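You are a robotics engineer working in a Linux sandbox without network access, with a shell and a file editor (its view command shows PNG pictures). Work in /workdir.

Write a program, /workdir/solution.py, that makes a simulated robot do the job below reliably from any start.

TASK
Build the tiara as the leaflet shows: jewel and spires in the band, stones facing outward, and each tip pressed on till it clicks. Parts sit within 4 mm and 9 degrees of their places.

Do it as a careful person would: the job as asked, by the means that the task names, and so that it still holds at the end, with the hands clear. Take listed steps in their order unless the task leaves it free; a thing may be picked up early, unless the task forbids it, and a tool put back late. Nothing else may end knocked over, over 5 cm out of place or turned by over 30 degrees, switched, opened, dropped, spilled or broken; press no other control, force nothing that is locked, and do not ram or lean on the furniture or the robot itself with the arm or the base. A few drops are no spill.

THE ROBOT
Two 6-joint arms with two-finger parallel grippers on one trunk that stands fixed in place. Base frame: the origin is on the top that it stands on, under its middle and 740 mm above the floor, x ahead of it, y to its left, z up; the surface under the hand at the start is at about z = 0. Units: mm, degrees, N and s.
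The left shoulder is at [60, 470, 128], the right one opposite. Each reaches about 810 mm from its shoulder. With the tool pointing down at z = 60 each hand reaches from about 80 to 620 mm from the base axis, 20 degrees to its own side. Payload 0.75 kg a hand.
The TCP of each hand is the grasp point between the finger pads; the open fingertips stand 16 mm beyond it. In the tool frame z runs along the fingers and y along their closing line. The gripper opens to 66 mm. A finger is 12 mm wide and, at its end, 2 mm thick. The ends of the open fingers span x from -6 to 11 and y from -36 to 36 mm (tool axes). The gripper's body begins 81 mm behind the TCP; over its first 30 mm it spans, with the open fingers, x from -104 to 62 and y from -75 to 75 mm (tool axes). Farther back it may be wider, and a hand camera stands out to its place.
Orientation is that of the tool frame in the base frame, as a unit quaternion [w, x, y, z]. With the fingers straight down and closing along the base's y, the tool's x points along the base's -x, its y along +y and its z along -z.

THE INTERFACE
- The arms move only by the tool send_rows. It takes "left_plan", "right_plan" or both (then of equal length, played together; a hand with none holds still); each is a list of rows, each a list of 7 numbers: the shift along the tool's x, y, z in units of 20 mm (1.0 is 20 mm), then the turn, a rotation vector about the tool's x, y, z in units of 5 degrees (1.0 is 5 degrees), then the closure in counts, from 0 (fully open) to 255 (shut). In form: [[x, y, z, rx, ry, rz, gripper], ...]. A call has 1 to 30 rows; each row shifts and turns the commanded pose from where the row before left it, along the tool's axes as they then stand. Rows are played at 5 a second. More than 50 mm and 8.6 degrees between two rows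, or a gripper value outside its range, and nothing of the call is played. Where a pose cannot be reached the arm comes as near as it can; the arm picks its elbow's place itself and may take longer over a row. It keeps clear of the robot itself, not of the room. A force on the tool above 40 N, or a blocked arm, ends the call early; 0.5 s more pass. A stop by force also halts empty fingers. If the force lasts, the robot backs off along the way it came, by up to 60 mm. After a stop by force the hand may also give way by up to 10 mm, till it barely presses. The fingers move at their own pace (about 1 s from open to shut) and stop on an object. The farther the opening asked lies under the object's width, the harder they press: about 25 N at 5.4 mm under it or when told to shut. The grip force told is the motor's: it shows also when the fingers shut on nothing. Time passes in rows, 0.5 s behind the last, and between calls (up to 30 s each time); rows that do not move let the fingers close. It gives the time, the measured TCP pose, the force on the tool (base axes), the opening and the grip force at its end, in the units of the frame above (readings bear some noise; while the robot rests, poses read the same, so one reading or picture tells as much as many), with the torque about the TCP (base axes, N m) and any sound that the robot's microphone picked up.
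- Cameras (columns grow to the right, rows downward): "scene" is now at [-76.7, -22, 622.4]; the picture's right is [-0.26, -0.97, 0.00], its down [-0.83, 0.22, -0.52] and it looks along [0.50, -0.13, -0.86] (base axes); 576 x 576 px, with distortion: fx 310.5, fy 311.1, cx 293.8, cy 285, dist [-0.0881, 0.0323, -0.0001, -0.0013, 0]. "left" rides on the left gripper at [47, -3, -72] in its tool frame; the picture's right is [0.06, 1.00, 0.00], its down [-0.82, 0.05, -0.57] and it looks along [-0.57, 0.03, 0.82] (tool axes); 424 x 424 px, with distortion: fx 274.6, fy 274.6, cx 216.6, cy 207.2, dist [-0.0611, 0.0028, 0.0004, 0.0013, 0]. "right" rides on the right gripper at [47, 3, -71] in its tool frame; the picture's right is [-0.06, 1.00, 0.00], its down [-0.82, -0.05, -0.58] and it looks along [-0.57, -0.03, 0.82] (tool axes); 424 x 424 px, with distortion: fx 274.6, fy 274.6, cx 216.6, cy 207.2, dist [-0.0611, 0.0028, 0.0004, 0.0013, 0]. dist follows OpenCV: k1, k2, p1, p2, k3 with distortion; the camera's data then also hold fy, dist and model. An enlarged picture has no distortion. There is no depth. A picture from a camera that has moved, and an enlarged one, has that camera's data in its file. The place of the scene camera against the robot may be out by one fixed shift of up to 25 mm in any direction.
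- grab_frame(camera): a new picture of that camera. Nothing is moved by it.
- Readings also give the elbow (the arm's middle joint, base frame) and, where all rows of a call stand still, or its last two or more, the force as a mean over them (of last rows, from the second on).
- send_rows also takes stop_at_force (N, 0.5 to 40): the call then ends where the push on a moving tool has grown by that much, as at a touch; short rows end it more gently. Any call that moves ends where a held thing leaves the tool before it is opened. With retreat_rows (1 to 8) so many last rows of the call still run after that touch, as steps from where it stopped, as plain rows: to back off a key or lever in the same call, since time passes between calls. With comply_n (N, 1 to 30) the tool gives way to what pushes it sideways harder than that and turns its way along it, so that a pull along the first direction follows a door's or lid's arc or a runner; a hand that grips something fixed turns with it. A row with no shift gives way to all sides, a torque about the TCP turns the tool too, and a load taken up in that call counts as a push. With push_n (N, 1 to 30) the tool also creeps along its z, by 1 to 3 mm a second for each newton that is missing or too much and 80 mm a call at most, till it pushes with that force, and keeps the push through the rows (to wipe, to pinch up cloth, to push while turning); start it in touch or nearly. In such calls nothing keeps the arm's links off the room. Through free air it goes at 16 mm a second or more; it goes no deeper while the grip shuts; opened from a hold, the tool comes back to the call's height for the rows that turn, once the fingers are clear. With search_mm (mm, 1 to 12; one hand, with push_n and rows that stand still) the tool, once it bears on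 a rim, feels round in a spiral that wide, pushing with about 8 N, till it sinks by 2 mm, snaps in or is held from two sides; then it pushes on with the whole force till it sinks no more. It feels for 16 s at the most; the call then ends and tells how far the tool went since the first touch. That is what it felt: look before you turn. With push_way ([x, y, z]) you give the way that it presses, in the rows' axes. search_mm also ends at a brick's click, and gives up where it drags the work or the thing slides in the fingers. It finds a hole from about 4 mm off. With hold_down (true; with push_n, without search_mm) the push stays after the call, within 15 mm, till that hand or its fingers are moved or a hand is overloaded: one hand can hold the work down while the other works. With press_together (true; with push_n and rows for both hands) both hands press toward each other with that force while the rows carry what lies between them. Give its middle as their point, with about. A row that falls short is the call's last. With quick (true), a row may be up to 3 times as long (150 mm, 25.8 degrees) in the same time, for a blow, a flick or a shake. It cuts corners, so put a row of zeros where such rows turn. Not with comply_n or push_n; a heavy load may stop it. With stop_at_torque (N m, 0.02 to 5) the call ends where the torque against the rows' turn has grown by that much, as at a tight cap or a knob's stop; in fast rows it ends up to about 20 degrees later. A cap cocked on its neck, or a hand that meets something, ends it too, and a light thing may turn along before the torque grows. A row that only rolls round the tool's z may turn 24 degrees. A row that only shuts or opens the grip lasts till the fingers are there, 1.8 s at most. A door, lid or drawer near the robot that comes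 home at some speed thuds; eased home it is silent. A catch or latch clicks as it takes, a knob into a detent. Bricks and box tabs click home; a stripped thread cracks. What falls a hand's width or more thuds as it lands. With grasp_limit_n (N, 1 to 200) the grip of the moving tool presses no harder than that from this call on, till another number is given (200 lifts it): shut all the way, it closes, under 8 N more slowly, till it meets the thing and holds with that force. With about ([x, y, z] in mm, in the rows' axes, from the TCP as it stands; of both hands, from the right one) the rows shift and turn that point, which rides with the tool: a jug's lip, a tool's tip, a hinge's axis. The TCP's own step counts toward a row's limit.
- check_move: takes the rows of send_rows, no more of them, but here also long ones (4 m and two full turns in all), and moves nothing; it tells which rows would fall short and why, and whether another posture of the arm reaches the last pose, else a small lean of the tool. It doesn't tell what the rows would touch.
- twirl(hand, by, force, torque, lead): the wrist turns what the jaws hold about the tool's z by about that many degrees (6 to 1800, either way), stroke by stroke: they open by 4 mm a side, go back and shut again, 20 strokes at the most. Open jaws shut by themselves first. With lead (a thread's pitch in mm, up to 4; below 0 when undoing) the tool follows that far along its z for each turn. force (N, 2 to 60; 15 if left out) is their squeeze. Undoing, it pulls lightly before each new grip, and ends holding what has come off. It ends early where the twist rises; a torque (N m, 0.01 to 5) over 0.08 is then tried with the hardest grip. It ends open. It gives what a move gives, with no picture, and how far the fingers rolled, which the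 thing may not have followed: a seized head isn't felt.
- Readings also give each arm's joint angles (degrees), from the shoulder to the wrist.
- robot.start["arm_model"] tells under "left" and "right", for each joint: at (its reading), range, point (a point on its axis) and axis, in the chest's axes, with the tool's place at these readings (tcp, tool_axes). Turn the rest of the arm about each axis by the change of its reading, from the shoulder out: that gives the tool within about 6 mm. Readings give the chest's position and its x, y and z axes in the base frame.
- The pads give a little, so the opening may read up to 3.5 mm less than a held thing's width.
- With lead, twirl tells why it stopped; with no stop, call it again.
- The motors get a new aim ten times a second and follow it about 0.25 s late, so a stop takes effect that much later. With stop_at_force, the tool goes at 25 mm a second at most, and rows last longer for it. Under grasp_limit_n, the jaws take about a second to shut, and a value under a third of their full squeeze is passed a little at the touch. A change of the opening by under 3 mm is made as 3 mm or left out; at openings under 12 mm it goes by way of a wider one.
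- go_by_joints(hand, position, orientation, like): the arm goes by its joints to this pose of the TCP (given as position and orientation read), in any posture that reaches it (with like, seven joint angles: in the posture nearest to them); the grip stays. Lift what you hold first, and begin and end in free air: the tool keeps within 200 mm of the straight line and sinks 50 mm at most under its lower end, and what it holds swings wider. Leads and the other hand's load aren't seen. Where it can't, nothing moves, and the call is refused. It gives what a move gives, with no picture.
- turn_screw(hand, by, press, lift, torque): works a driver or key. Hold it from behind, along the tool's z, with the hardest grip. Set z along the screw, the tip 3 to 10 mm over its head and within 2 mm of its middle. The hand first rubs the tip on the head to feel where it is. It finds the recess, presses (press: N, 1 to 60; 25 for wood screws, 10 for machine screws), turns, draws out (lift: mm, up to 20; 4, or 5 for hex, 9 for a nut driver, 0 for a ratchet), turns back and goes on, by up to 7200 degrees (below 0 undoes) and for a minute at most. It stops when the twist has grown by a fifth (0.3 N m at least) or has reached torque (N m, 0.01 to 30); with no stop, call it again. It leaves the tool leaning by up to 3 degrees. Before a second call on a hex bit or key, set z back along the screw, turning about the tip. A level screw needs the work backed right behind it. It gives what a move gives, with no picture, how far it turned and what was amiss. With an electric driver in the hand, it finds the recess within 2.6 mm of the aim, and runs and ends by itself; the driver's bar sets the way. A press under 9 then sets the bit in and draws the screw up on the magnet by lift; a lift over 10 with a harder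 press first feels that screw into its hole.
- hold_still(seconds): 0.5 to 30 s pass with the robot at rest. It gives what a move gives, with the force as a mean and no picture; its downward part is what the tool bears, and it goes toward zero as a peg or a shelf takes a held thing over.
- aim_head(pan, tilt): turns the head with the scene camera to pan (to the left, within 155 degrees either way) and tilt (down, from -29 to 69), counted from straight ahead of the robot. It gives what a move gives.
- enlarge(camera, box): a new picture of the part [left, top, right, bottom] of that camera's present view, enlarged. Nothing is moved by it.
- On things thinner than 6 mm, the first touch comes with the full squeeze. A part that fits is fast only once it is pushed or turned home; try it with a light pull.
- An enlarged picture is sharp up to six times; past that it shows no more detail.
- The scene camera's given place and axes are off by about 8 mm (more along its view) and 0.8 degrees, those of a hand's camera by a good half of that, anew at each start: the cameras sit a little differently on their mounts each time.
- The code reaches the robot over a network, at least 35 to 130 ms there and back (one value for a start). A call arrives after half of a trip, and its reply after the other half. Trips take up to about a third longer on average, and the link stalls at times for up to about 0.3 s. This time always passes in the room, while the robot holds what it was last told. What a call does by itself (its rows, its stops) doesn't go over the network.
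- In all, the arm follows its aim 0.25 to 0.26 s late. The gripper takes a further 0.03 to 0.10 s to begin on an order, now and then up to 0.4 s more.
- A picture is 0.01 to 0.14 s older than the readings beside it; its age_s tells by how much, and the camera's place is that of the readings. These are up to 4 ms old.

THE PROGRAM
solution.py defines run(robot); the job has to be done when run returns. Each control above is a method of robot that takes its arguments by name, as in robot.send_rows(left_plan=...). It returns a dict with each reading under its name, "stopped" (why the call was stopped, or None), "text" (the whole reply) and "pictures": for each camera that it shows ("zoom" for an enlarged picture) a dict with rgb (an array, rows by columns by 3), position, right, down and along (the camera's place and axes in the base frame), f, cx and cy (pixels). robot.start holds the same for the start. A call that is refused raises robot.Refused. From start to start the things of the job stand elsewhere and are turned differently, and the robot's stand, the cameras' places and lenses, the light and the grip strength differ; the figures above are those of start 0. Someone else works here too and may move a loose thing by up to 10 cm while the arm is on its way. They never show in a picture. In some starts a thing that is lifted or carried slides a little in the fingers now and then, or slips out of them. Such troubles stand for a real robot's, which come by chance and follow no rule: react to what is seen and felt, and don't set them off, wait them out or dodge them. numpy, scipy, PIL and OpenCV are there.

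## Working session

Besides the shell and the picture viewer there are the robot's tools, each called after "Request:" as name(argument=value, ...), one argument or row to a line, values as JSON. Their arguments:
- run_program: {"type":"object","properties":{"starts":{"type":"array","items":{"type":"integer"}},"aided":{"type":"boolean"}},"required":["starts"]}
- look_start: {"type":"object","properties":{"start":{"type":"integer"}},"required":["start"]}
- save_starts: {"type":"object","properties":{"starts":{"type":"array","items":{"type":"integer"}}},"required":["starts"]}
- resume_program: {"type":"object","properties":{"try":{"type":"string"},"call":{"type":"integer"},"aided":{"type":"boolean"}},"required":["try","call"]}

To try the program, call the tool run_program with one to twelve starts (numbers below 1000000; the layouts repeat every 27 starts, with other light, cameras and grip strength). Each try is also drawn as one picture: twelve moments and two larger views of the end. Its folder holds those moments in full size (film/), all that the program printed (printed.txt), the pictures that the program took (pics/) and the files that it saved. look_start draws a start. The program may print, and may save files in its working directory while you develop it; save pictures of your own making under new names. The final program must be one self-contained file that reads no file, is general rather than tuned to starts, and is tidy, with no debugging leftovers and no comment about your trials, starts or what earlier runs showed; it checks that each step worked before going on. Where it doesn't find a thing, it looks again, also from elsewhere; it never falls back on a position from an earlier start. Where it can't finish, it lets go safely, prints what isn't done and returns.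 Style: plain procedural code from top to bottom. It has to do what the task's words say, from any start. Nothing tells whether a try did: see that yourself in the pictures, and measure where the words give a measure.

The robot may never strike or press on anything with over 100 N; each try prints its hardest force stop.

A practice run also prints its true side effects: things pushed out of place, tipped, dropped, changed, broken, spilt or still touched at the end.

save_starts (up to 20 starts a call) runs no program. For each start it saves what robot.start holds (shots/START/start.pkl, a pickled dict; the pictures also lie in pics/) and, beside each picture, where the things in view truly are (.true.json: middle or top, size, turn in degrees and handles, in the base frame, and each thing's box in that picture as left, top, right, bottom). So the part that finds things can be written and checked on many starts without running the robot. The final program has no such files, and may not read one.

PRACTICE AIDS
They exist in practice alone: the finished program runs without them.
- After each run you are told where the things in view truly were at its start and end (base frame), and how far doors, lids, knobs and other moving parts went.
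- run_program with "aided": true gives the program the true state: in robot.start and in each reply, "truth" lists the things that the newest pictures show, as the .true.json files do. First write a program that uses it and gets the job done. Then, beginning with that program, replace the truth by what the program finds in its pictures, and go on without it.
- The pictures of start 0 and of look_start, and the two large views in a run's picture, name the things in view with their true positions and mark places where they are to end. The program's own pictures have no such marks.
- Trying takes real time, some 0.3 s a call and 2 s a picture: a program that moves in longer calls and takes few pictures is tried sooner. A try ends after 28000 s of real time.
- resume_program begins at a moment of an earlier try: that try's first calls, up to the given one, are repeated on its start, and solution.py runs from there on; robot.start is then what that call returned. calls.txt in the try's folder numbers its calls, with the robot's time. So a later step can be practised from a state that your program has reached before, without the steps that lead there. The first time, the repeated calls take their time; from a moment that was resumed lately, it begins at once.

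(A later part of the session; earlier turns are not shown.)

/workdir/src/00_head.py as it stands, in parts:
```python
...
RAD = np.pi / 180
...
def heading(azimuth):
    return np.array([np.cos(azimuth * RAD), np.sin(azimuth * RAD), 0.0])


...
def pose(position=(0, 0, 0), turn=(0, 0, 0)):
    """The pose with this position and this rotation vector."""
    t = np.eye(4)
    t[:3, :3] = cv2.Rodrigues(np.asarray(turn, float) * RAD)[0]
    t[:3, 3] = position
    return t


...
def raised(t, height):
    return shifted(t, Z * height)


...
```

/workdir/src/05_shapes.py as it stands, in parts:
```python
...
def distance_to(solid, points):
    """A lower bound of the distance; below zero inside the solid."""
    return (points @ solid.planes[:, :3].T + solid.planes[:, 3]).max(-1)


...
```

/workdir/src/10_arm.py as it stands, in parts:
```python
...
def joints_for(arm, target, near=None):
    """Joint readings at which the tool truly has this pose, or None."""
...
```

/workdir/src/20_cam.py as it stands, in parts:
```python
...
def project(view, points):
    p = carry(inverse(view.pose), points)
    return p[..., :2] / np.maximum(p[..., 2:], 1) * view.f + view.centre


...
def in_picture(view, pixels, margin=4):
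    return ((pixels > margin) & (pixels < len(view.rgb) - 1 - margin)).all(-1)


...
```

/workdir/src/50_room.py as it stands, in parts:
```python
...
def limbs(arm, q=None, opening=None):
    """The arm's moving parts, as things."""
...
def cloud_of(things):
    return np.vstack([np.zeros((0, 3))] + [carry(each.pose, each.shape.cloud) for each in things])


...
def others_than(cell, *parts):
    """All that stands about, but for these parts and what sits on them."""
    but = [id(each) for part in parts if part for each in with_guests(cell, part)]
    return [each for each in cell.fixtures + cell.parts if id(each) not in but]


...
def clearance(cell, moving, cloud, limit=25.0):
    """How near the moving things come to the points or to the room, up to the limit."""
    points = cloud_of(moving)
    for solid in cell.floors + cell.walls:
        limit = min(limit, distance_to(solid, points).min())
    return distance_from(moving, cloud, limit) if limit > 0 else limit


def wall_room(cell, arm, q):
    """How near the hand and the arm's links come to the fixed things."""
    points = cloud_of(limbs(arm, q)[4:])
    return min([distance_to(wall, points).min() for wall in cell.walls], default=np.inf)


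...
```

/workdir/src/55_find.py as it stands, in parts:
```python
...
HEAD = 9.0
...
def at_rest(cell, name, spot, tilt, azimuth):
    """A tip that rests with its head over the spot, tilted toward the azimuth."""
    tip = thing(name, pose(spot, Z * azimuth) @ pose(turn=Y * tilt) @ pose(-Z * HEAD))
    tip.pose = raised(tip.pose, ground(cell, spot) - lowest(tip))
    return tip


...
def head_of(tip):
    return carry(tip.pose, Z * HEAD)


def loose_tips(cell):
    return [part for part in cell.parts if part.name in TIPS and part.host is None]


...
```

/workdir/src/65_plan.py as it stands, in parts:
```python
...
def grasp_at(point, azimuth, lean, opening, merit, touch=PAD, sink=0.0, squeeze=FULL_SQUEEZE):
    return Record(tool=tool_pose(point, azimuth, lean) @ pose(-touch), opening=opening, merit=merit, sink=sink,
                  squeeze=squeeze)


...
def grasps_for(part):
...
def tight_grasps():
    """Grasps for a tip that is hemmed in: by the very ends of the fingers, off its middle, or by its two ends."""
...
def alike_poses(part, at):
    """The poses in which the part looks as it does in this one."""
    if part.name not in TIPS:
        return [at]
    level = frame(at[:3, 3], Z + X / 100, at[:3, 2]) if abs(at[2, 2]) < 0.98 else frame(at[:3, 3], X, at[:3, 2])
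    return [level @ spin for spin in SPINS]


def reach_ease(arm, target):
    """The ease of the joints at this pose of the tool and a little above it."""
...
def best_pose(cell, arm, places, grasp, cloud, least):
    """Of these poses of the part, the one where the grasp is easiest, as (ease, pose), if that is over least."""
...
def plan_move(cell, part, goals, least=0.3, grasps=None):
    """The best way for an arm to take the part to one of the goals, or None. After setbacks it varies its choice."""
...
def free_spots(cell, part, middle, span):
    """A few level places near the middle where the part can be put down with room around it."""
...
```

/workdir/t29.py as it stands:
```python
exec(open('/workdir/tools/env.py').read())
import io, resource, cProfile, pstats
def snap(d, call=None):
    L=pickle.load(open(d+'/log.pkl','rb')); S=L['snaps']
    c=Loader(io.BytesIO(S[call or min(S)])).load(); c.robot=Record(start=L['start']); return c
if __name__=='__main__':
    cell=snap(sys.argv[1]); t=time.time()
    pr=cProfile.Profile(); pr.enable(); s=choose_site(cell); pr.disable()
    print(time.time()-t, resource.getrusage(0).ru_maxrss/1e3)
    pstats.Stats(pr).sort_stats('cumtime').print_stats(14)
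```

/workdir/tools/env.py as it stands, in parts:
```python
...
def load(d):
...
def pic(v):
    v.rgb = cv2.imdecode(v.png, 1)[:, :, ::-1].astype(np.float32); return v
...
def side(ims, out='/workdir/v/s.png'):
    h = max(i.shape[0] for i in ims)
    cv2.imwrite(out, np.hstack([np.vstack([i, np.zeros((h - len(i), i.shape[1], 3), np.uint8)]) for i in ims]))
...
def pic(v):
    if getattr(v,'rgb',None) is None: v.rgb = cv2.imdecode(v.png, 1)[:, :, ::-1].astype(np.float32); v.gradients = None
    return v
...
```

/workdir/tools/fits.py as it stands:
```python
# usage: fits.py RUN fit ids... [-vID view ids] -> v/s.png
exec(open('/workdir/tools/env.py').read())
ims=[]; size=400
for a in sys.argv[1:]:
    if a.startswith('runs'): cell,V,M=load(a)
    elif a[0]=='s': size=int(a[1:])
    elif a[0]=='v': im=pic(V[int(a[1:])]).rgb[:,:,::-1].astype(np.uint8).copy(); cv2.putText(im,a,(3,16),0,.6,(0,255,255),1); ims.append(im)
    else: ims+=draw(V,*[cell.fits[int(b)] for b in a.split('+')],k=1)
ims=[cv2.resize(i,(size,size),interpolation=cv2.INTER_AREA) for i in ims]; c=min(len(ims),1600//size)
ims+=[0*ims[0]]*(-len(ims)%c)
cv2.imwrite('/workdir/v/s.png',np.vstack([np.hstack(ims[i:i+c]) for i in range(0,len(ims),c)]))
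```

View /workdir/v/s.png

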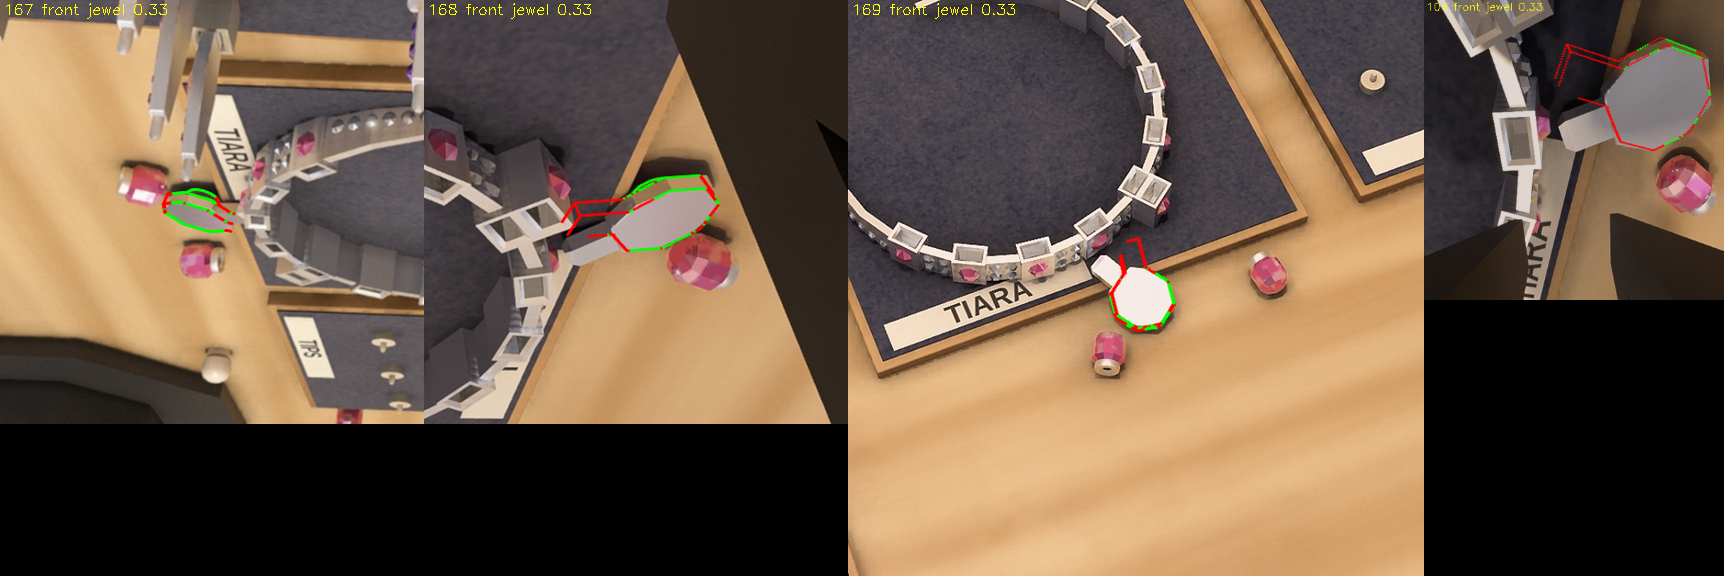

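```bash
cd /workdir; export OMP_NUM_THREADS=1; for s in 83 67; do echo == $s; grep -nE "PLAN (cry|pea)|TROUBLE" runs/026_start$s/notes.txt | cut -c1-150 | head -34; done;  grep -E "tip 0.[5-9]" runs/026_start83/notes.txt | tail -3; grep -E "rests" runs/026_start83/notes.txt | tail -32 | grep crystal | cut -c1-150 | head -3
```

```text
== 83
155:[114 v78] PLAN pearl tip right ease 5.0 opening 24 lean [14, 14] [ 338.41 -148.34    7.83] [ 397.3 -313.8    0. ]
481:[641 v287] PLAN crystal tip right ease 3.6 opening 24 lean [37, 51] [ 251.59 -419.58    6.71] [ 188.65 -117.22   93.32]
510:[679 v299] PLAN crystal tip right ease 4.0 opening 24 lean [45, 44] [ 349.22 -296.08   15.02] [ 221.25 -160.12   71.32]
545:[726 v314] PLAN crystal tip right ease 4.9 opening 24 lean [14, 15] [ 225.89 -315.41   14.89] [ 347.3  -334.8    14.92]
552:[746 v317] PLAN crystal tip right ease 4.0 opening 24 lean [45, 44] [ 347.3  -334.8    14.92] [194.96 -63.5   71.25]
581:[787 v329] TROUBLE a crystal tip lies where it cannot be gripped
633:[849 v387] TROUBLE a crystal tip lies where it cannot be gripped
781:[996 v497] TROUBLE a crystal tip lies where it cannot be gripped
831:[1056 v555] PLAN pearl tip right ease 5.0 opening 24 lean [25, 25] [ 395.39 -313.7    -0.27] [ 200.34 -141.78   81.26]
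859:[1096 v567] PLAN pearl tip right ease 4.1 opening 24 lean [17, 34] [ 410.03 -356.03   -0.  ] [186.45 -89.79  81.29]
862:[1104 v570] PLAN pearl tip right ease 3.0 opening 24 lean [30, 60] [ 418.93 -358.14    7.57] [186.45 -89.79  81.29]
891:[1144 v582] PLAN pearl tip right ease 2.3 opening 19 lean [13, 59] [ 217.04 -434.12    1.85] [ 247.07 -169.39   62.41]
894:[1152 v585] PLAN pearl tip right ease 5.0 opening 24 lean [24, 24] [ 212.24 -426.78    0.24] [ 247.07 -169.39   62.41]
952:[1219 v609] PLAN pearl tip right ease 4.0 opening 24 lean [14, 45] [ 343.89 -409.99   14.55] [ 287.3 -334.8   15. ]
955:[1226 v612] PLAN pearl tip right ease 5.0 opening 24 lean [15, 14] [ 345.2  -412.87    0.29] [ 397.3 -333.8    0. ]
962:[1245 v615] PLAN pearl tip right ease 5.0 opening 24 lean [14, 15] [ 397.3 -333.8    0. ] [212.84 -42.55  62.18]
1019:[1344 v682] TROUBLE a crystal tip lies where it cannot be gripped
1046:[1401 v739] TROUBLE a crystal tip lies where it cannot be gripped
1116:[1548 v849] PLAN crystal tip right ease 2.4 opening 19 lean [21, 15] [ 140.2  -311.43    7.16] [ 287.3  -334.8    14.92]
1123:[1567 v852] PLAN crystal tip right ease 3.6 opening 24 lean [38, 51] [ 287.3  -334.8    14.92] [ 274.51 -168.35   53.24]
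1151:[1607 v864] TROUBLE a crystal tip lies where it cannot be gripped
1177:[1669 v922] TROUBLE a crystal tip lies where it cannot be gripped
1237:[1816 v1032] TROUBLE a crystal tip lies where it cannot be gripped
== 67
143:[114 v78] PLAN crystal tip right ease 4.7 opening 24 lean [29, 29] [ 244.5  -242.81   14.94] [ 322.8  -296.01    6.88]
150:[133 v81] PLAN crystal tip right ease 4.8 opening 24 lean [14, 15] [ 254.8  -161.17   14.89] [ 297.3  -374.8    14.92]
454:[642 v288] PLAN crystal tip right ease 3.9 opening 24 lean [44, 44] [ 296.19 -374.53   14.69] [ 236.52 -188.47   93.53]
483:[681 v300] PLAN crystal tip right ease 3.6 opening 24 lean [37, 51] [ 349.07 -383.92   14.87] [ 277.54 -222.78   71.5 ]
511:[721 v312] PLAN crystal tip right ease 3.6 opening 24 lean [37, 51] [ 322.49 -295.42    6.66] [ 230.14 -134.89   71.53]
546:[771 v327] PLAN crystal tip right ease 4.3 opening 24 lean [31, 29] [ 317.39 -508.01   16.47] [ 322.73 -303.8    16.13]
553:[791 v330] PLAN crystal tip right ease 4.9 opening 24 lean [29, 29] [ 322.73 -303.8    16.13] [ 322.73 -303.8    16.13]
560:[810 v333] PLAN crystal tip right ease 4.9 opening 24 lean [29, 29] [ 322.73 -303.8    16.13] [ 322.73 -303.8    16.13]
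567:[828 v336] PLAN crystal tip right ease 4.9 opening 24 lean [29, 29] [ 322.73 -303.8    16.13] [ 322.73 -303.8    16.13]
574:[847 v339] TROUBLE no way was found to put a crystal tip on
608:[909 v397] PLAN crystal tip right ease 3.2 opening 24 lean [14, 15] [ 204.92 -479.2     6.96] [ 297.3  -374.8    14.92]
615:[927 v400] PLAN crystal tip right ease 4.0 opening 24 lean [45, 44] [ 297.3  -374.8    14.92] [ 330.63 -219.05   53.41]
645:[966 v412] PLAN crystal tip right ease 4.9 opening 24 lean [28, 28] [ 322.27 -303.87   15.94] [ 322.63 -303.8    16.08]
652:[985 v415] PLAN crystal tip right ease 4.9 opening 24 lean [28, 28] [ 322.63 -303.8    16.08] [ 322.63 -303.8    16.08]
659:[1004 v418] PLAN crystal tip right ease 4.9 opening 24 lean [28, 28] [ 322.63 -303.8    16.08] [ 322.63 -303.8    16.08]
666:[1025 v421] PLAN crystal tip right ease 4.9 opening 24 lean [28, 28] [ 322.63 -303.8    16.08] [ 322.63 -303.8    16.08]
673:[1043 v424] TROUBLE no way was found to put a crystal tip on
703:[1105 v482] PLAN crystal tip right ease 4.9 opening 24 lean [28, 28] [ 322.72 -303.99   15.97] [ 322.63 -303.8    16.08]
710:[1123 v485] PLAN crystal tip right ease 4.9 opening 24 lean [28, 28] [ 322.63 -303.8    16.08] [ 322.63 -303.8    16.08]
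717:[1143 v488] PLAN crystal tip right ease 4.9 opening 24 lean [28, 28] [ 322.63 -303.8    16.08] [ 322.63 -303.8    16.08]
724:[1163 v491] PLAN crystal tip right ease 4.9 opening 24 lean [28, 28] [ 322.63 -303.8    16.08] [ 322.63 -303.8    16.08]
731:[1181 v494] TROUBLE no way was found to put a crystal tip on
828:[1332 v604] PLAN crystal tip right ease 5.0 opening 24 lean [1, 1] [ 323.43 -303.18   16.09] [ 324.96 -299.75   16.07]
835:[1351 v607] PLAN crystal tip right ease 5.0 opening 24 lean [1, 1] [ 324.96 -299.75   16.07] [ 324.96 -299.75   16.07]
842:[1371 v610] PLAN crystal tip right ease 5.0 opening 24 lean [1, 1] [ 324.96 -299.75   16.07] [ 324.96 -299.75   16.07]
849:[1390 v613] PLAN crystal tip right ease 5.0 opening 24 lean [1, 1] [ 324.96 -299.75   16.07] [ 324.96 -299.75   16.07]
856:[1408 v616] TROUBLE no way was found to put a crystal tip on
888:[1471 v674] PLAN crystal tip right ease 5.0 opening 19 lean [1, 1] [ 325.7  -299.81   15.97] [ 324.99 -299.8    16.1 ]
895:[1489 v677] PLAN crystal tip right ease 5.0 opening 19 lean [1, 1] [ 324.99 -299.8    16.1 ] [ 324.99 -299.8    16.1 ]
902:[1507 v680] PLAN crystal tip right ease 5.0 opening 19 lean [1, 1] [ 324.99 -299.8    16.1 ] [ 324.99 -299.8    16.1 ]
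909:[1525 v683] PLAN crystal tip right ease 5.0 opening 19 lean [1, 1] [ 324.99 -299.8    16.1 ] [ 324.99 -299.8    16.1 ]
916:[1544 v686] PLAN pearl tip right ease 5.0 opening 19 lean [14, 14] [ 361.47 -445.39    7.91] [ 253.3  -209.57   81.57]
945:[1586 v698] PLAN pearl tip right ease 5.0 opening 24 lean [15, 14] [ 178.05 -207.8    -0.19] [ 227.71 -162.07   81.73]
975:[1628 v710] PLAN pearl tip right ease 5.0 opening 24 lean [14, 14] [ 355.47 -495.29   -0.58] [ 303.84 -226.01   62.47]
[2239 v1414] tip 0.63 0.55 crystal tip [ 662.  -407.5    8. ]
[2239 v1414] tip 0.62 0.52 crystal tip [ 647. -433.    8.]
[2239 v1414] tip 0.61 0.53 crystal tip [ 647. -451.    8.]
[1984 v1198] rests 674 crystal tip [(0, -160, 51, 0.57), (89, 148, 43, 0.56), (89, 158, 41, 0.55), (89, 141, 37, 0.52), (2, 179, 35, 0.57)]
[1984 v1198] rests 675 crystal tip [(89, 172, -16, 0.2), (70, 169, -17, 0.24), (89, 161, -21, 0.17), (90, -4, -27, 0.19), (89, -12, -28, 0.18)]
[1984 v1198] rests 676 crystal tip [(89, 94, -6, 0.23), (89, 125, -12, 0.21), (90, 105, -18, 0.19), (89, 170, -22, 0.18), (90, -127, -22, 0.17)]
```

```bash
cd /workdir; export OMP_NUM_THREADS=1; cat > t35.py <<'E'
exec(open('/workdir/t29.py').read().split("if __name__")[0])
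c=snap('runs/026_start67',791)
tip=min(loose_tips(c),key=lambda t:np.linalg.norm(head_of(t)[:2]-(328,-300)))
print(head_of(tip),tip.pose[:3,2])
spots = free_spots(c, tip, c.right.links[0][:3, 3] * [1, 1, 0] + 300 * heading(27), 340); print(spots)
cloud, slanted = cloud_of(others_than(c, tip)), grasp_at(Z * HEAD, 0, 45, 24, 0)
for spot in spots:
    print([round(float(best_pose(c, c.right, alike_poses(tip, at_rest(c, tip.name, spot, 90, az).pose), slanted, cloud, -1)[0]),1) for az in range(0,360,30)])
    print([round(float(p.ease),1) if (p:=plan_move(c,tip,[at_rest(c, tip.name, spot, 90, az).pose])) else None for az in range(0,360,30)])
c=snap('runs/026_start83',787)
for tip in loose_tips(c):
    if tip.name[0]!='c': continue
    print(head_of(tip),tip.pose[:3,2],[round(float(distance_to(w,head_of(tip)))) for w in c.walls])
    cloud=cloud_of(others_than(c,tip)); R=[]
    for g in grasps_for(tip)+tight_grasps():
        for at in alike_poses(tip,tip.pose):
            T=at@g.tool; e=reach_ease(c.right,T)
            if e>0 and (q:=joints_for(c.right,T)) is not None:
                b=limbs(c.right,q,g.opening); qa=joints_for(c.right,raised(T,36),q)
                r=(e,2*clearance(c,b[:2],cloud,2)+1.5,(clearance(c,b[2:],cloud,16)-4)/2,(wall_room(c,c.right,qa)-6)/2)
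                R.append((round(min(r),1),np.round(r,1).tolist(),int(np.arccos(-T[2,2])/RAD),g.opening,[round(wall_room(c,c.right,joints_for(c.right,raised(T,h),q))) for h in (0,15,25)]))
    for r in sorted(R,reverse=True)[:4]: print('  ',r)
    for r in sorted(R,key=lambda r:-min(r[1][:3]))[:4]: print('  *',r)
E
python t35.py 2>&1 | sed 's/np.float64//g'; python tools/fits.py runs/026_start83 s500 v1198 v1183 v1186 >/dev/null
```

```text
[ 327.3  -303.8     8.38] [ 0.51  0.   -0.86]
[array([ 327.3, -303.8,    8. ]), array([ 367.3, -303.8,    8. ]), array([ 287.3, -303.8,    8. ])]
[1.9, 1.8, -1.0, -1.0, -1.0, -1.0, -1.0, -1.0, -1.0, -1.0, -1.0, -1.0]
[0.7, 2.4, 3.0, 4.4, 4.8, 4.8, 3.2, 2.7, 1.8, 2.0, 2.0, 3.2]
[-1.0, -1.0, -1.0, -1.0, -1.0, -1.0, -1.0, -1.0, -1.0, -1.0, -1.0, -1.0]
[3.2, 2.7, 3.2, 4.8, 4.8, 4.2, 3.2, 2.7, 3.2, 3.2, 3.2, 3.2]
[-1.0, -1.0, -1.0, -1.0, -1.0, -1.0, 1.9, -1.0, -1.0, -1.0, -1.0, -1.0]
[3.4, 2.3, 2.7, 4.1, 4.8, 4.8, 2.9, 0.6, 1.7, 2.0, 2.0, 1.8]
[ 697.82 -481.66    8.89] [-0. -0.  1.] [82, 97, 660, 1025, 1084, 516, 574, 772, 792]
   ((-1.5), [1.3, 5.5, -0.5, -1.5], 15, 24, [3, 3, 3])
   ((-1.5), [1.3, 5.5, -0.5, -1.5], 15, 19, [3, 3, 3])
   ((-1.7), [4.0, 5.5, -0.7, -1.7], 30, 20, [3, 3, 3])
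   ((-1.7), [4.0, 5.5, -0.7, -1.7], 30, 20, [3, 3, 3])
  * ((-1.5), [1.3, 5.5, -0.5, -1.5], 15, 24, [3, 3, 3])
  * ((-1.5), [1.3, 5.5, -0.5, -1.5], 15, 19, [3, 3, 3])
  * ((-1.7), [3.9, 5.5, -0.7, -1.7], 30, 20, [3, 3, 3])
  * ((-1.7), [3.9, 5.0, -0.7, -1.7], 30, 20, [3, 3, 3])
[ 138.1  -320.45    6.99] [-0.25 -0.97  0.01] [269, 259, 549, 676, 734, 50, 109, 292, 312]
   (5.0, [5.0, 5.4, 6.0, 14.9], 15, 20, [29, 44, 44])
   ((4.3), [5.0, 4.3, 6.0, 16.9], 15, 20, [31, 44, 48])
   ((3.8), [5.0, 3.8, 6.0, 15.0], 15, 20, [29, 44, 44])
   ((3.8), [3.8, 5.5, 6.0, 17.7], 20, 20, [29, 36, 45])
  * (5.0, [5.0, 5.4, 6.0, 14.9], 15, 20, [29, 44, 44])
  * ((4.3), [5.0, 4.3, 6.0, 16.9], 15, 20, [31, 44, 48])
  * ((-14.2), [3.8, 4.3, 5.0, -14.2], 14, 20, [14, -3, -13])
  * ((-14.4), [3.8, 4.8, 4.7, -14.4], 14, 20, [13, -3, -13])
```

```bash
cd /workdir; export OMP_NUM_THREADS=1; grep -E "room" runs/026_start83/notes.txt; grep -E "\] tip 0" runs/026_start83/notes.txt | grep crystal | awk '{print}' | cut -c1-70 | awk 'NR<=16 || /\[996 /' | head -40; python - <<'E'
exec(open('/workdir/tools/env.py').read())
c,V,M=load('runs/026_start83')
p=np.array([123,-247,8.])
L=[(v.index,v.call,v.arm and v.arm.name,int(v.f)) for v in V if in_picture(Record(rgb=[0]*(424 if v.arm else 576)),project(v,p),20) and v.tag=='stock']
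print(L[:40])
E
```

```text
[7 v5] room leaflet x 433 slope 0.01 y -380..36 wall -574 -0.00
[35 v16] room leaflet x 437 slope 0.02 y -392..22 wall -580 -0.02
[63 v27] room leaflet x 443 slope 0.01 y -388..28 wall -583 -0.00
[114 v78] tip 0.96 0.98 crystal tip [ 137.  -320.5    8. ]
[114 v78] tip 0.93 1.07 crystal tip [ 341. -289.   16.]
[114 v78] tip 0.92 1.00 crystal tip [ 261.5 -421.     8. ]
[114 v78] tip 0.92 0.89 crystal tip [ 125.  -236.5    8. ]
[114 v78] tip 0.91 1.08 crystal tip [ 230.  -305.5   16. ]
[114 v78] tip 0.90 1.05 crystal tip [ 698.  -482.5    8. ]
[114 v78] tip 0.62 0.50 crystal tip [ 660.5 -407.5    8. ]
[114 v78] tip 0.62 0.52 crystal tip [ 647. -433.    8.]
[114 v78] tip 0.61 0.55 crystal tip [ 647. -451.    8.]
[641 v287] tip 0.96 0.99 crystal tip [ 137.  -320.5    8. ]
[641 v287] tip 0.94 1.08 crystal tip [ 341. -289.   16.]
[641 v287] tip 0.93 1.01 crystal tip [ 261.5 -421.     8. ]
[641 v287] tip 0.92 0.94 crystal tip [ 125.  -236.5    8. ]
[641 v287] tip 0.89 1.05 crystal tip [ 230.  -305.5   16. ]
[641 v287] tip 0.89 1.03 crystal tip [ 698.  -482.5    8. ]
[641 v287] tip 0.62 0.49 crystal tip [ 662.  -407.5    8. ]
[996 v497] tip 0.96 1.04 crystal tip [ 137.  -320.5    8. ]
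[996 v497] tip 0.92 0.98 crystal tip [ 125.  -236.5    8. ]
[996 v497] tip 0.89 1.05 crystal tip [ 698.  -482.5    8. ]
[996 v497] tip 0.62 0.50 crystal tip [ 662.  -407.5    8. ]
[996 v497] tip 0.62 0.52 crystal tip [ 647. -433.    8.]
[996 v497] tip 0.61 0.56 crystal tip [ 647. -451.    8.]
[996 v497] tip 0.72 0.75 crystal tip [ 125.  -242.5    8. ]
[996 v497] tip 0.31 0.25 crystal tip [ 129.5 -230.5    8. ]
[996 v497] tip 0.44 0.37 crystal tip [ 444.5 -140.5    8. ]
[996 v497] tip 0.34 0.27 crystal tip [ 443.  -293.5    8. ]
[996 v497] tip 0.92 1.00 crystal tip [ 137.  -320.5    8. ]
[996 v497] tip 0.92 0.98 crystal tip [ 126.5 -236.5    8. ]
[996 v497] tip 0.35 0.28 crystal tip [ 575. -397.    8.]
[996 v497] tip 0.30 0.22 crystal tip [ 443.  -329.5    8. ]
[(29, 66, None, 1210), (36, 73, None, 1430), (39, 76, None, 1382), (45, 82, 'left', 1035), (232, 587, 'left', 718), (235, 590, None, 1210), (242, 597, None, 1430), (245, 600, None, 1382), (251, 606, 'left', 997), (254, 609, 'left', 1605), (257, 612, 'left', 1603), (260, 615, 'left', 1603), (262, 617, None, 1442), (263, 618, 'left', 1603), (266, 621, 'left', 1607), (268, 623, None, 1444), (269, 624, 'left', 1607), (272, 627, 'left', 1613), (277, 632, None, 1445), (278, 633, 'left', 1644), (284, 639, 'left', 1580), (335, 798, None, 1220), (342, 805, None, 1430), (345, 808, None, 1382), (351, 814, 'left', 997), (354, 817, 'left', 1628), (357, 820, 'left', 1599), (360, 823, 'left', 1626), (362, 825, None, 1442), (363, 826, 'left', 1605), (366, 829, 'left', 1605), (368, 831, None, 1444), (369, 832, 'left', 1607), (372, 835, 'left', 1613), (377, 840, None, 1445), (378, 841, 'left', 1621), (392, 855, None, 1220), (399, 862, None, 1430), (402, 865, None, 1382), (408, 871, 'left', 997)]
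```

```bash
cd /workdir; export OMP_NUM_THREADS=1; python - <<'E'
exec(open('/workdir/tools/env.py').read())
c,V,M=load('runs/026_start83')
ims=[]
for v in [V[27]]+[v for v in V[28:46] if not v.arm and in_picture(Record(rgb=[0]*576),project(v,np.array([698,-482,8.])),5)]:
    im=pic(v).rgb[:,:,::-1].astype(np.uint8).copy()
    for p in ((698,-482,8),(647,-433,8),(125,-236,8)): cv2.circle(im,tuple(int(x) for x in project(v,np.array(p,float))),12,(0,255,0),1)
    ims.append(im)
side(ims[:2])
E
```

```text
(no output)
```

View /workdir/v/s.png

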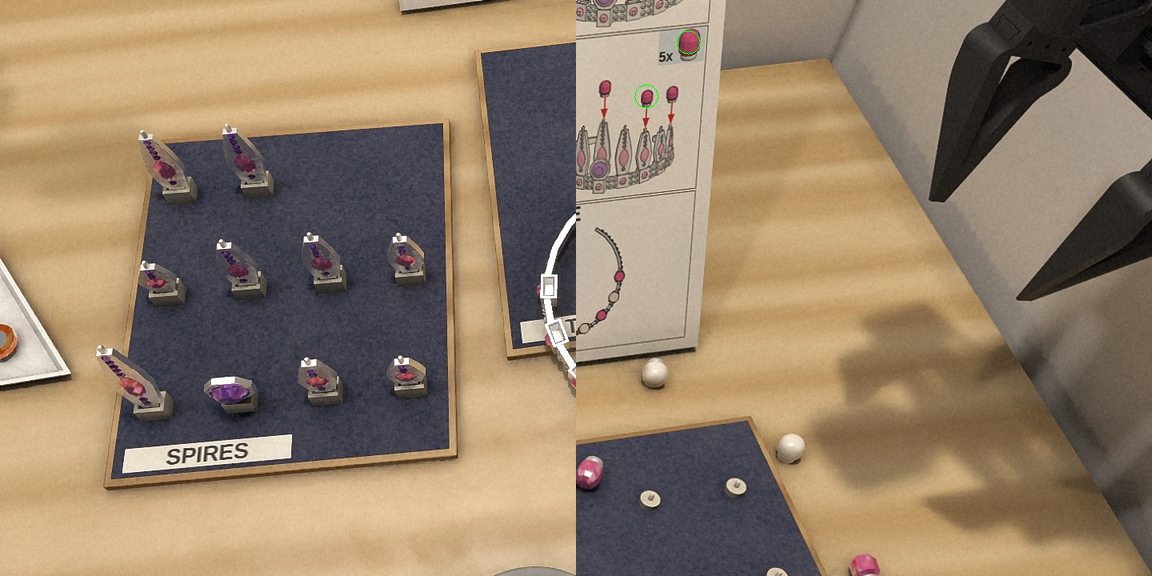

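```bash
cd /workdir; export OMP_NUM_THREADS=1; grep -nE -B7 "TROUBLE" runs/026_start71/notes.txt | cut -c1-190; grep -E "fit [0-9]+ tallest|SITS|PULL" runs/026_start71/notes.txt | cut -c1-170 | grep -E "tallest|PULL" | tail -22; ls runs/026_start71 runs/026_start71/film
```

```text
184-[180 v100] down 0 err [ 0.47  0.15  0.18  0.05 -0.03  0.14] F [ 1.  -0.4  8.3] w 7.7 33.0 q [ 42.   1. 130.  36.  51. -98.]
185-[185 v103] fit 105 front jewel views [100, 101, 102] n [203, 203, 201] score 0.49 moved [ 0.33 -0.35  0.33 -0.01  0.13 -1.09] slack 0.08
186-[185 v103] SITS True [ 0.33 -0.35  0.33 -0.01  0.13 -1.09]
187-[185 v103] PLAN tallest spire right ease 3.9 opening 16 lean [35, 35] [296.01 120.65   9.91] [ 239.38 -188.84   12.49]
188-[192 v106] fit 106 tallest spire views [103, 104, 105] n [423, 425, 238] score 0.63 moved [-1.38 -0.17 -0.09  0.48  0.49  0.  ] slack 0.32
189-[196 v106] home_in 2 [ 0.02  0.06 -0.76]
190-[199 v106] at grasp err [-0.08  1.44  4.05  0.21 -0.    0.08] F [ -7.6 -12.1  -0.8] w 15.7 0.1 q [ 62.  39.  64.  24.  48. -35.]
191:[199 v106] TROUBLE the fingers did not get round the tallest spire
[286 v170] fit 136 tallest spire views [167, 168, 169] n [383, 200, 414] score 0.60 moved [-0.11 -0.01 -0.19  0.02  0.04 -0.14] slack 0.00
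[286 v170] fit 137 tallest spire views [167, 168, 169] n [383, 200, 414] score 0.60 moved [-0.11 -0.01 -0.25  0.02  0.03 -0.15] slack 0.00
[286 v170] fit 138 tallest spire views [167, 168, 169] n [383, 200, 413] score 0.60 moved [-0.1  -0.02  3.67  0.01  0.03 -0.16] slack 0.00
[292 v173] fit 140 tallest spire views [170, 171, 172] n [372, 197, 434] score 0.59 moved [ 0.72 -0.69  0.14 -0.6  -0.44  0.09] slack 0.01
[292 v173] fit 141 tallest spire views [170, 171, 172] n [372, 197, 434] score 0.59 moved [ 0.73 -0.69  0.14 -0.61 -0.44  0.09] slack 0.01
[292 v173] fit 142 tallest spire views [170, 171, 172] n [391, 208, 418] score 0.52 moved [ 0.86 -0.95  2.21 -1.   -0.65  0.07] slack 0.01
[292 v173] fit 143 tallest spire views [170, 171, 172] n [401, 213, 415] score 0.42 moved [ 1.68 -2.47  3.57 -2.7  -1.56  0.18] slack 0.01
[299 v176] fit 145 tallest spire views [173, 174, 175] n [384, 201, 415] score 0.61 moved [-0.28  0.   -0.13 -0.01  0.16 -0.08] slack 0.00
[299 v176] fit 146 tallest spire views [173, 174, 175] n [384, 201, 415] score 0.61 moved [-0.28  0.01 -0.16 -0.01  0.15 -0.08] slack 0.00
[299 v176] fit 147 tallest spire views [173, 174, 175] n [384, 202, 414] score 0.61 moved [-0.26 -0.04  3.65 -0.05  0.13 -0.09] slack 0.01
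[306 v179] fit 148 tallest spire views [176, 177, 178] n [417, 273, 385] score 0.64 moved [ 0.88 -0.66 -0.36 -0.09 -0.02 -0.24] slack 0.15
[648 v312] fit 243 tallest spire views [309, 310, 311] n [357, 375, 396] score 0.54 moved [-0.21  0.38  0.05 -0.16 -0.13 -0.66] slack 0.21
[697 v345] fit 264 tallest spire views [342, 343, 344] n [343, 174, 364] score 0.60 moved [-0.37  0.11 -0.2   0.03  0.23  0.94] slack 0.33
[702 v348] fit 269 tallest spire views [345, 346, 347] n [338, 175, 350] score 0.58 moved [-0.21 -0.05  0.02 -0.07  0.09 -0.31] slack 0.35
[711 v351] fit 273 tallest spire views [348, 349, 350] n [263, 273, 380] score 0.40 moved [ 0.93  0.01 -5.3   1.43 -6.72  3.81] slack 0.34
[711 v351] fit 274 tallest spire views [348, 349, 350] n [287, 262, 362] score 0.57 moved [ 0.14  0.48  0.23  2.55 -4.43  1.39] slack 0.23
[711 v351] PULL 138.5119738813654 287.0980864164666 4.700651886884167
[715 v354] fit 275 tallest spire views [351, 352, 353] n [279, 182, 363] score 0.56 moved [ 0.02  0.56  0.27  2.56 -4.29  2.15] slack 0.25
[719 v357] fit 280 tallest spire views [354, 355, 356] n [271, 179, 363] score 0.56 moved [-0.    0.16 -0.08  0.09 -0.    0.45] slack 0.25
[724 v360] fit 284 tallest spire views [357, 358, 359] n [271, 177, 327] score 0.54 moved [-0.02  0.04  0.14  0.08 -0.02 -0.04] slack 0.17
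[858 v393] PULL 165.36780372778702 165.77341350097316 0.23666354999631167
[1258 v526] fit 412 tallest spire views [523, 524, 525] n [148, 309, 295] score 0.54 moved [ 0.54  0.02 -0.34  0.31  0.12 -2.24] slack 0.13
runs/026_start71:
calls.txt
film
film.png
log.pkl
notes.txt
pics
printed.txt
solution.py

runs/026_start71/film:
00_0s.png
01_43s.png
02_85s.png
03_179s.png
04_257s.png
05_358s.png
06_496s.png
07_683s.png
08_892s.png
09_1098s.png
10_1282s.png
11_1492s.png
```

```bash
cd /workdir; export OMP_NUM_THREADS=1; awk -F'[][ ]' '$2>=696 && $2<=730' runs/026_start71/notes.txt | grep -vE "home_in" | cut -c1-180; python tools/fits.py runs/026_start71 s400 274 v106 v523 v524 v525 v107
```

```text
[697 v345] fit 264 tallest spire views [342, 343, 344] n [343, 174, 364] score 0.60 moved [-0.37  0.11 -0.2   0.03  0.23  0.94] slack 0.33
[697 v345] fit 265 crystal tip views [342, 343, 344] n [108, 118, 107] score 0.41 moved [ 0.01  0.29 -0.03  0.44  0.42  0.27] slack 0.01
[697 v345] fit 266 crystal tip views [342, 343, 344] n [109, 116, 107] score 0.41 moved [-0.    0.34 -0.03  0.52  0.5   1.39] slack 0.01
[697 v345] fit 267 crystal tip views [342, 343, 344] n [108, 118, 106] score 0.42 moved [0.   0.33 3.97 0.48 0.49 0.89] slack 0.01
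[697 v345] fit 268 crystal tip views [342, 343, 344] n [108, 137, 79] score 0.15 moved [ 3.77 -0.64  5.75  0.74 -7.9   0.48] slack 0.00
[697 v345] line up 0 [-0.53 -0.03 12.84] tilt 0.7
[702 v348] fit 269 tallest spire views [345, 346, 347] n [338, 175, 350] score 0.58 moved [-0.21 -0.05  0.02 -0.07  0.09 -0.31] slack 0.35
[702 v348] fit 270 crystal tip views [345, 346, 347] n [108, 118, 102] score 0.42 moved [-0.29  0.02 -0.02  0.05  0.43  0.03] slack 0.01
[702 v348] fit 271 crystal tip views [345, 346, 347] n [108, 117, 103] score 0.42 moved [-0.33 -0.   -0.02  0.01  0.54  0.4 ] slack 0.01
[702 v348] fit 272 crystal tip views [345, 346, 347] n [108, 117, 102] score 0.42 moved [-0.32 -0.01  3.98 -0.06  0.53  0.73] slack 0.01
[702 v348] line up 1 [-0.42 -0.21  9.48] tilt 0.6
[703 v348] press 5.2 0 [ 1.16 -0.45  6.16] F [3.2 2.8 3.3] w 12.8
[704 v348] press 5.0 0 [0.12 0.45 5.94] F [2.6 0.4 1.5] w 12.8
[705 v348] press 4.7 4 [ 0.73 -0.38  3.99] F [1.9 1.9 3.3] w 12.8
[706 v348] press 2.8 8 [-0.07 -0.35  1.15] F [-0.1 -0.3  2.4] w 12.8
[707 v348] press -0.1 12 [ 1.15 -1.3  -3.69] F [-0.3  0.2  3.1] w 12.8
[711 v351] fit 273 tallest spire views [348, 349, 350] n [263, 273, 380] score 0.40 moved [ 0.93  0.01 -5.3   1.43 -6.72  3.81] slack 0.34
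[711 v351] fit 274 tallest spire views [348, 349, 350] n [287, 262, 362] score 0.57 moved [ 0.14  0.48  0.23  2.55 -4.43  1.39] slack 0.23
[711 v351] PULL 138.5119738813654 287.0980864164666 4.700651886884167
[715 v354] fit 275 tallest spire views [351, 352, 353] n [279, 182, 363] score 0.56 moved [ 0.02  0.56  0.27  2.56 -4.29  2.15] slack 0.25
[715 v354] fit 276 crystal tip views [351, 352, 353] n [104, 118, 109] score 0.44 moved [-0.41  0.23  0.18  0.88  2.34  0.08] slack 0.01
[715 v354] fit 277 crystal tip views [351, 352, 353] n [103, 118, 109] score 0.44 moved [-0.44  0.26  0.19  1.06  2.57  0.6 ] slack 0.01
[715 v354] fit 278 crystal tip views [351, 352, 353] n [104, 118, 108] score 0.44 moved [-0.43  0.26  4.18  1.01  2.45  0.23] slack 0.01
[715 v354] fit 279 crystal tip views [351, 352, 353] n [110, 131, 102] score 0.21 moved [ 1.61 -0.74  5.79  1.56 -3.34  0.18] slack 0.01
[715 v354] line up 0 [ 5.88  2.9  15.54] tilt 7.1
[719 v357] fit 280 tallest spire views [354, 355, 356] n [271, 179, 363] score 0.56 moved [-0.    0.16 -0.08  0.09 -0.    0.45] slack 0.25
[719 v357] fit 281 crystal tip views [354, 355, 356] n [108, 117, 107] score 0.48 moved [ 0.19  0.03  0.01  0.04 -0.42 -0.  ] slack 0.02
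[719 v357] fit 282 crystal tip views [354, 355, 356] n [108, 118, 106] score 0.48 moved [ 0.25  0.06  0.01  0.26 -0.62  0.13] slack 0.02
[719 v357] fit 283 crystal tip views [354, 355, 356] n [105, 118, 99] score 0.49 moved [ 0.24  0.02  4.    0.39 -0.82  0.48] slack 0.02
[719 v357] line up 1 [ 1.55  0.07 14.9 ] tilt 1.0
[724 v360] fit 284 tallest spire views [357, 358, 359] n [271, 177, 327] score 0.54 moved [-0.02  0.04  0.14  0.08 -0.02 -0.04] slack 0.17
[724 v360] fit 285 crystal tip views [357, 358, 359] n [107, 119, 108] score 0.45 moved [0.06 0.03 0.01 0.15 0.06 0.  ] slack 0.02
[724 v360] fit 286 crystal tip views [357, 358, 359] n [106, 119, 108] score 0.45 moved [ 0.05  0.09  0.02  0.47  0.11 -0.05] slack 0.02
[724 v360] fit 287 crystal tip views [357, 358, 359] n [107, 118, 102] score 0.47 moved [ 0.05  0.09  4.01  0.69 -0.08 -0.12] slack 0.02
[724 v360] line up 2 [0.19 0.49 9.36] tilt 0.3
[725 v360] press 5.2 0 [0.58 0.2  5.8 ] F [2.2 0.9 5.3] w 12.8
[726 v360] press 4.6 0 [0.32 0.22 5.71] F [2.6 0.5 5.3] w 12.8
[727 v360] press 4.5 4 [0.14 0.26 5.56] F [2.5 1.9 6.7] w 12.8
[728 v360] press 4.4 8 [-0.33 -0.5   5.07] F [-1.4 -0.9  6.1] w 12.8
[729 v360] press 3.9 12 [ 0.08 -0.41  4.52] F [0.6 0.5 8.6] w 12.8
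[730 v360] press 3.3 16 [ 0.57 -0.28  3.54] F [-0.4 -1.2 10.3] w 12.8
```

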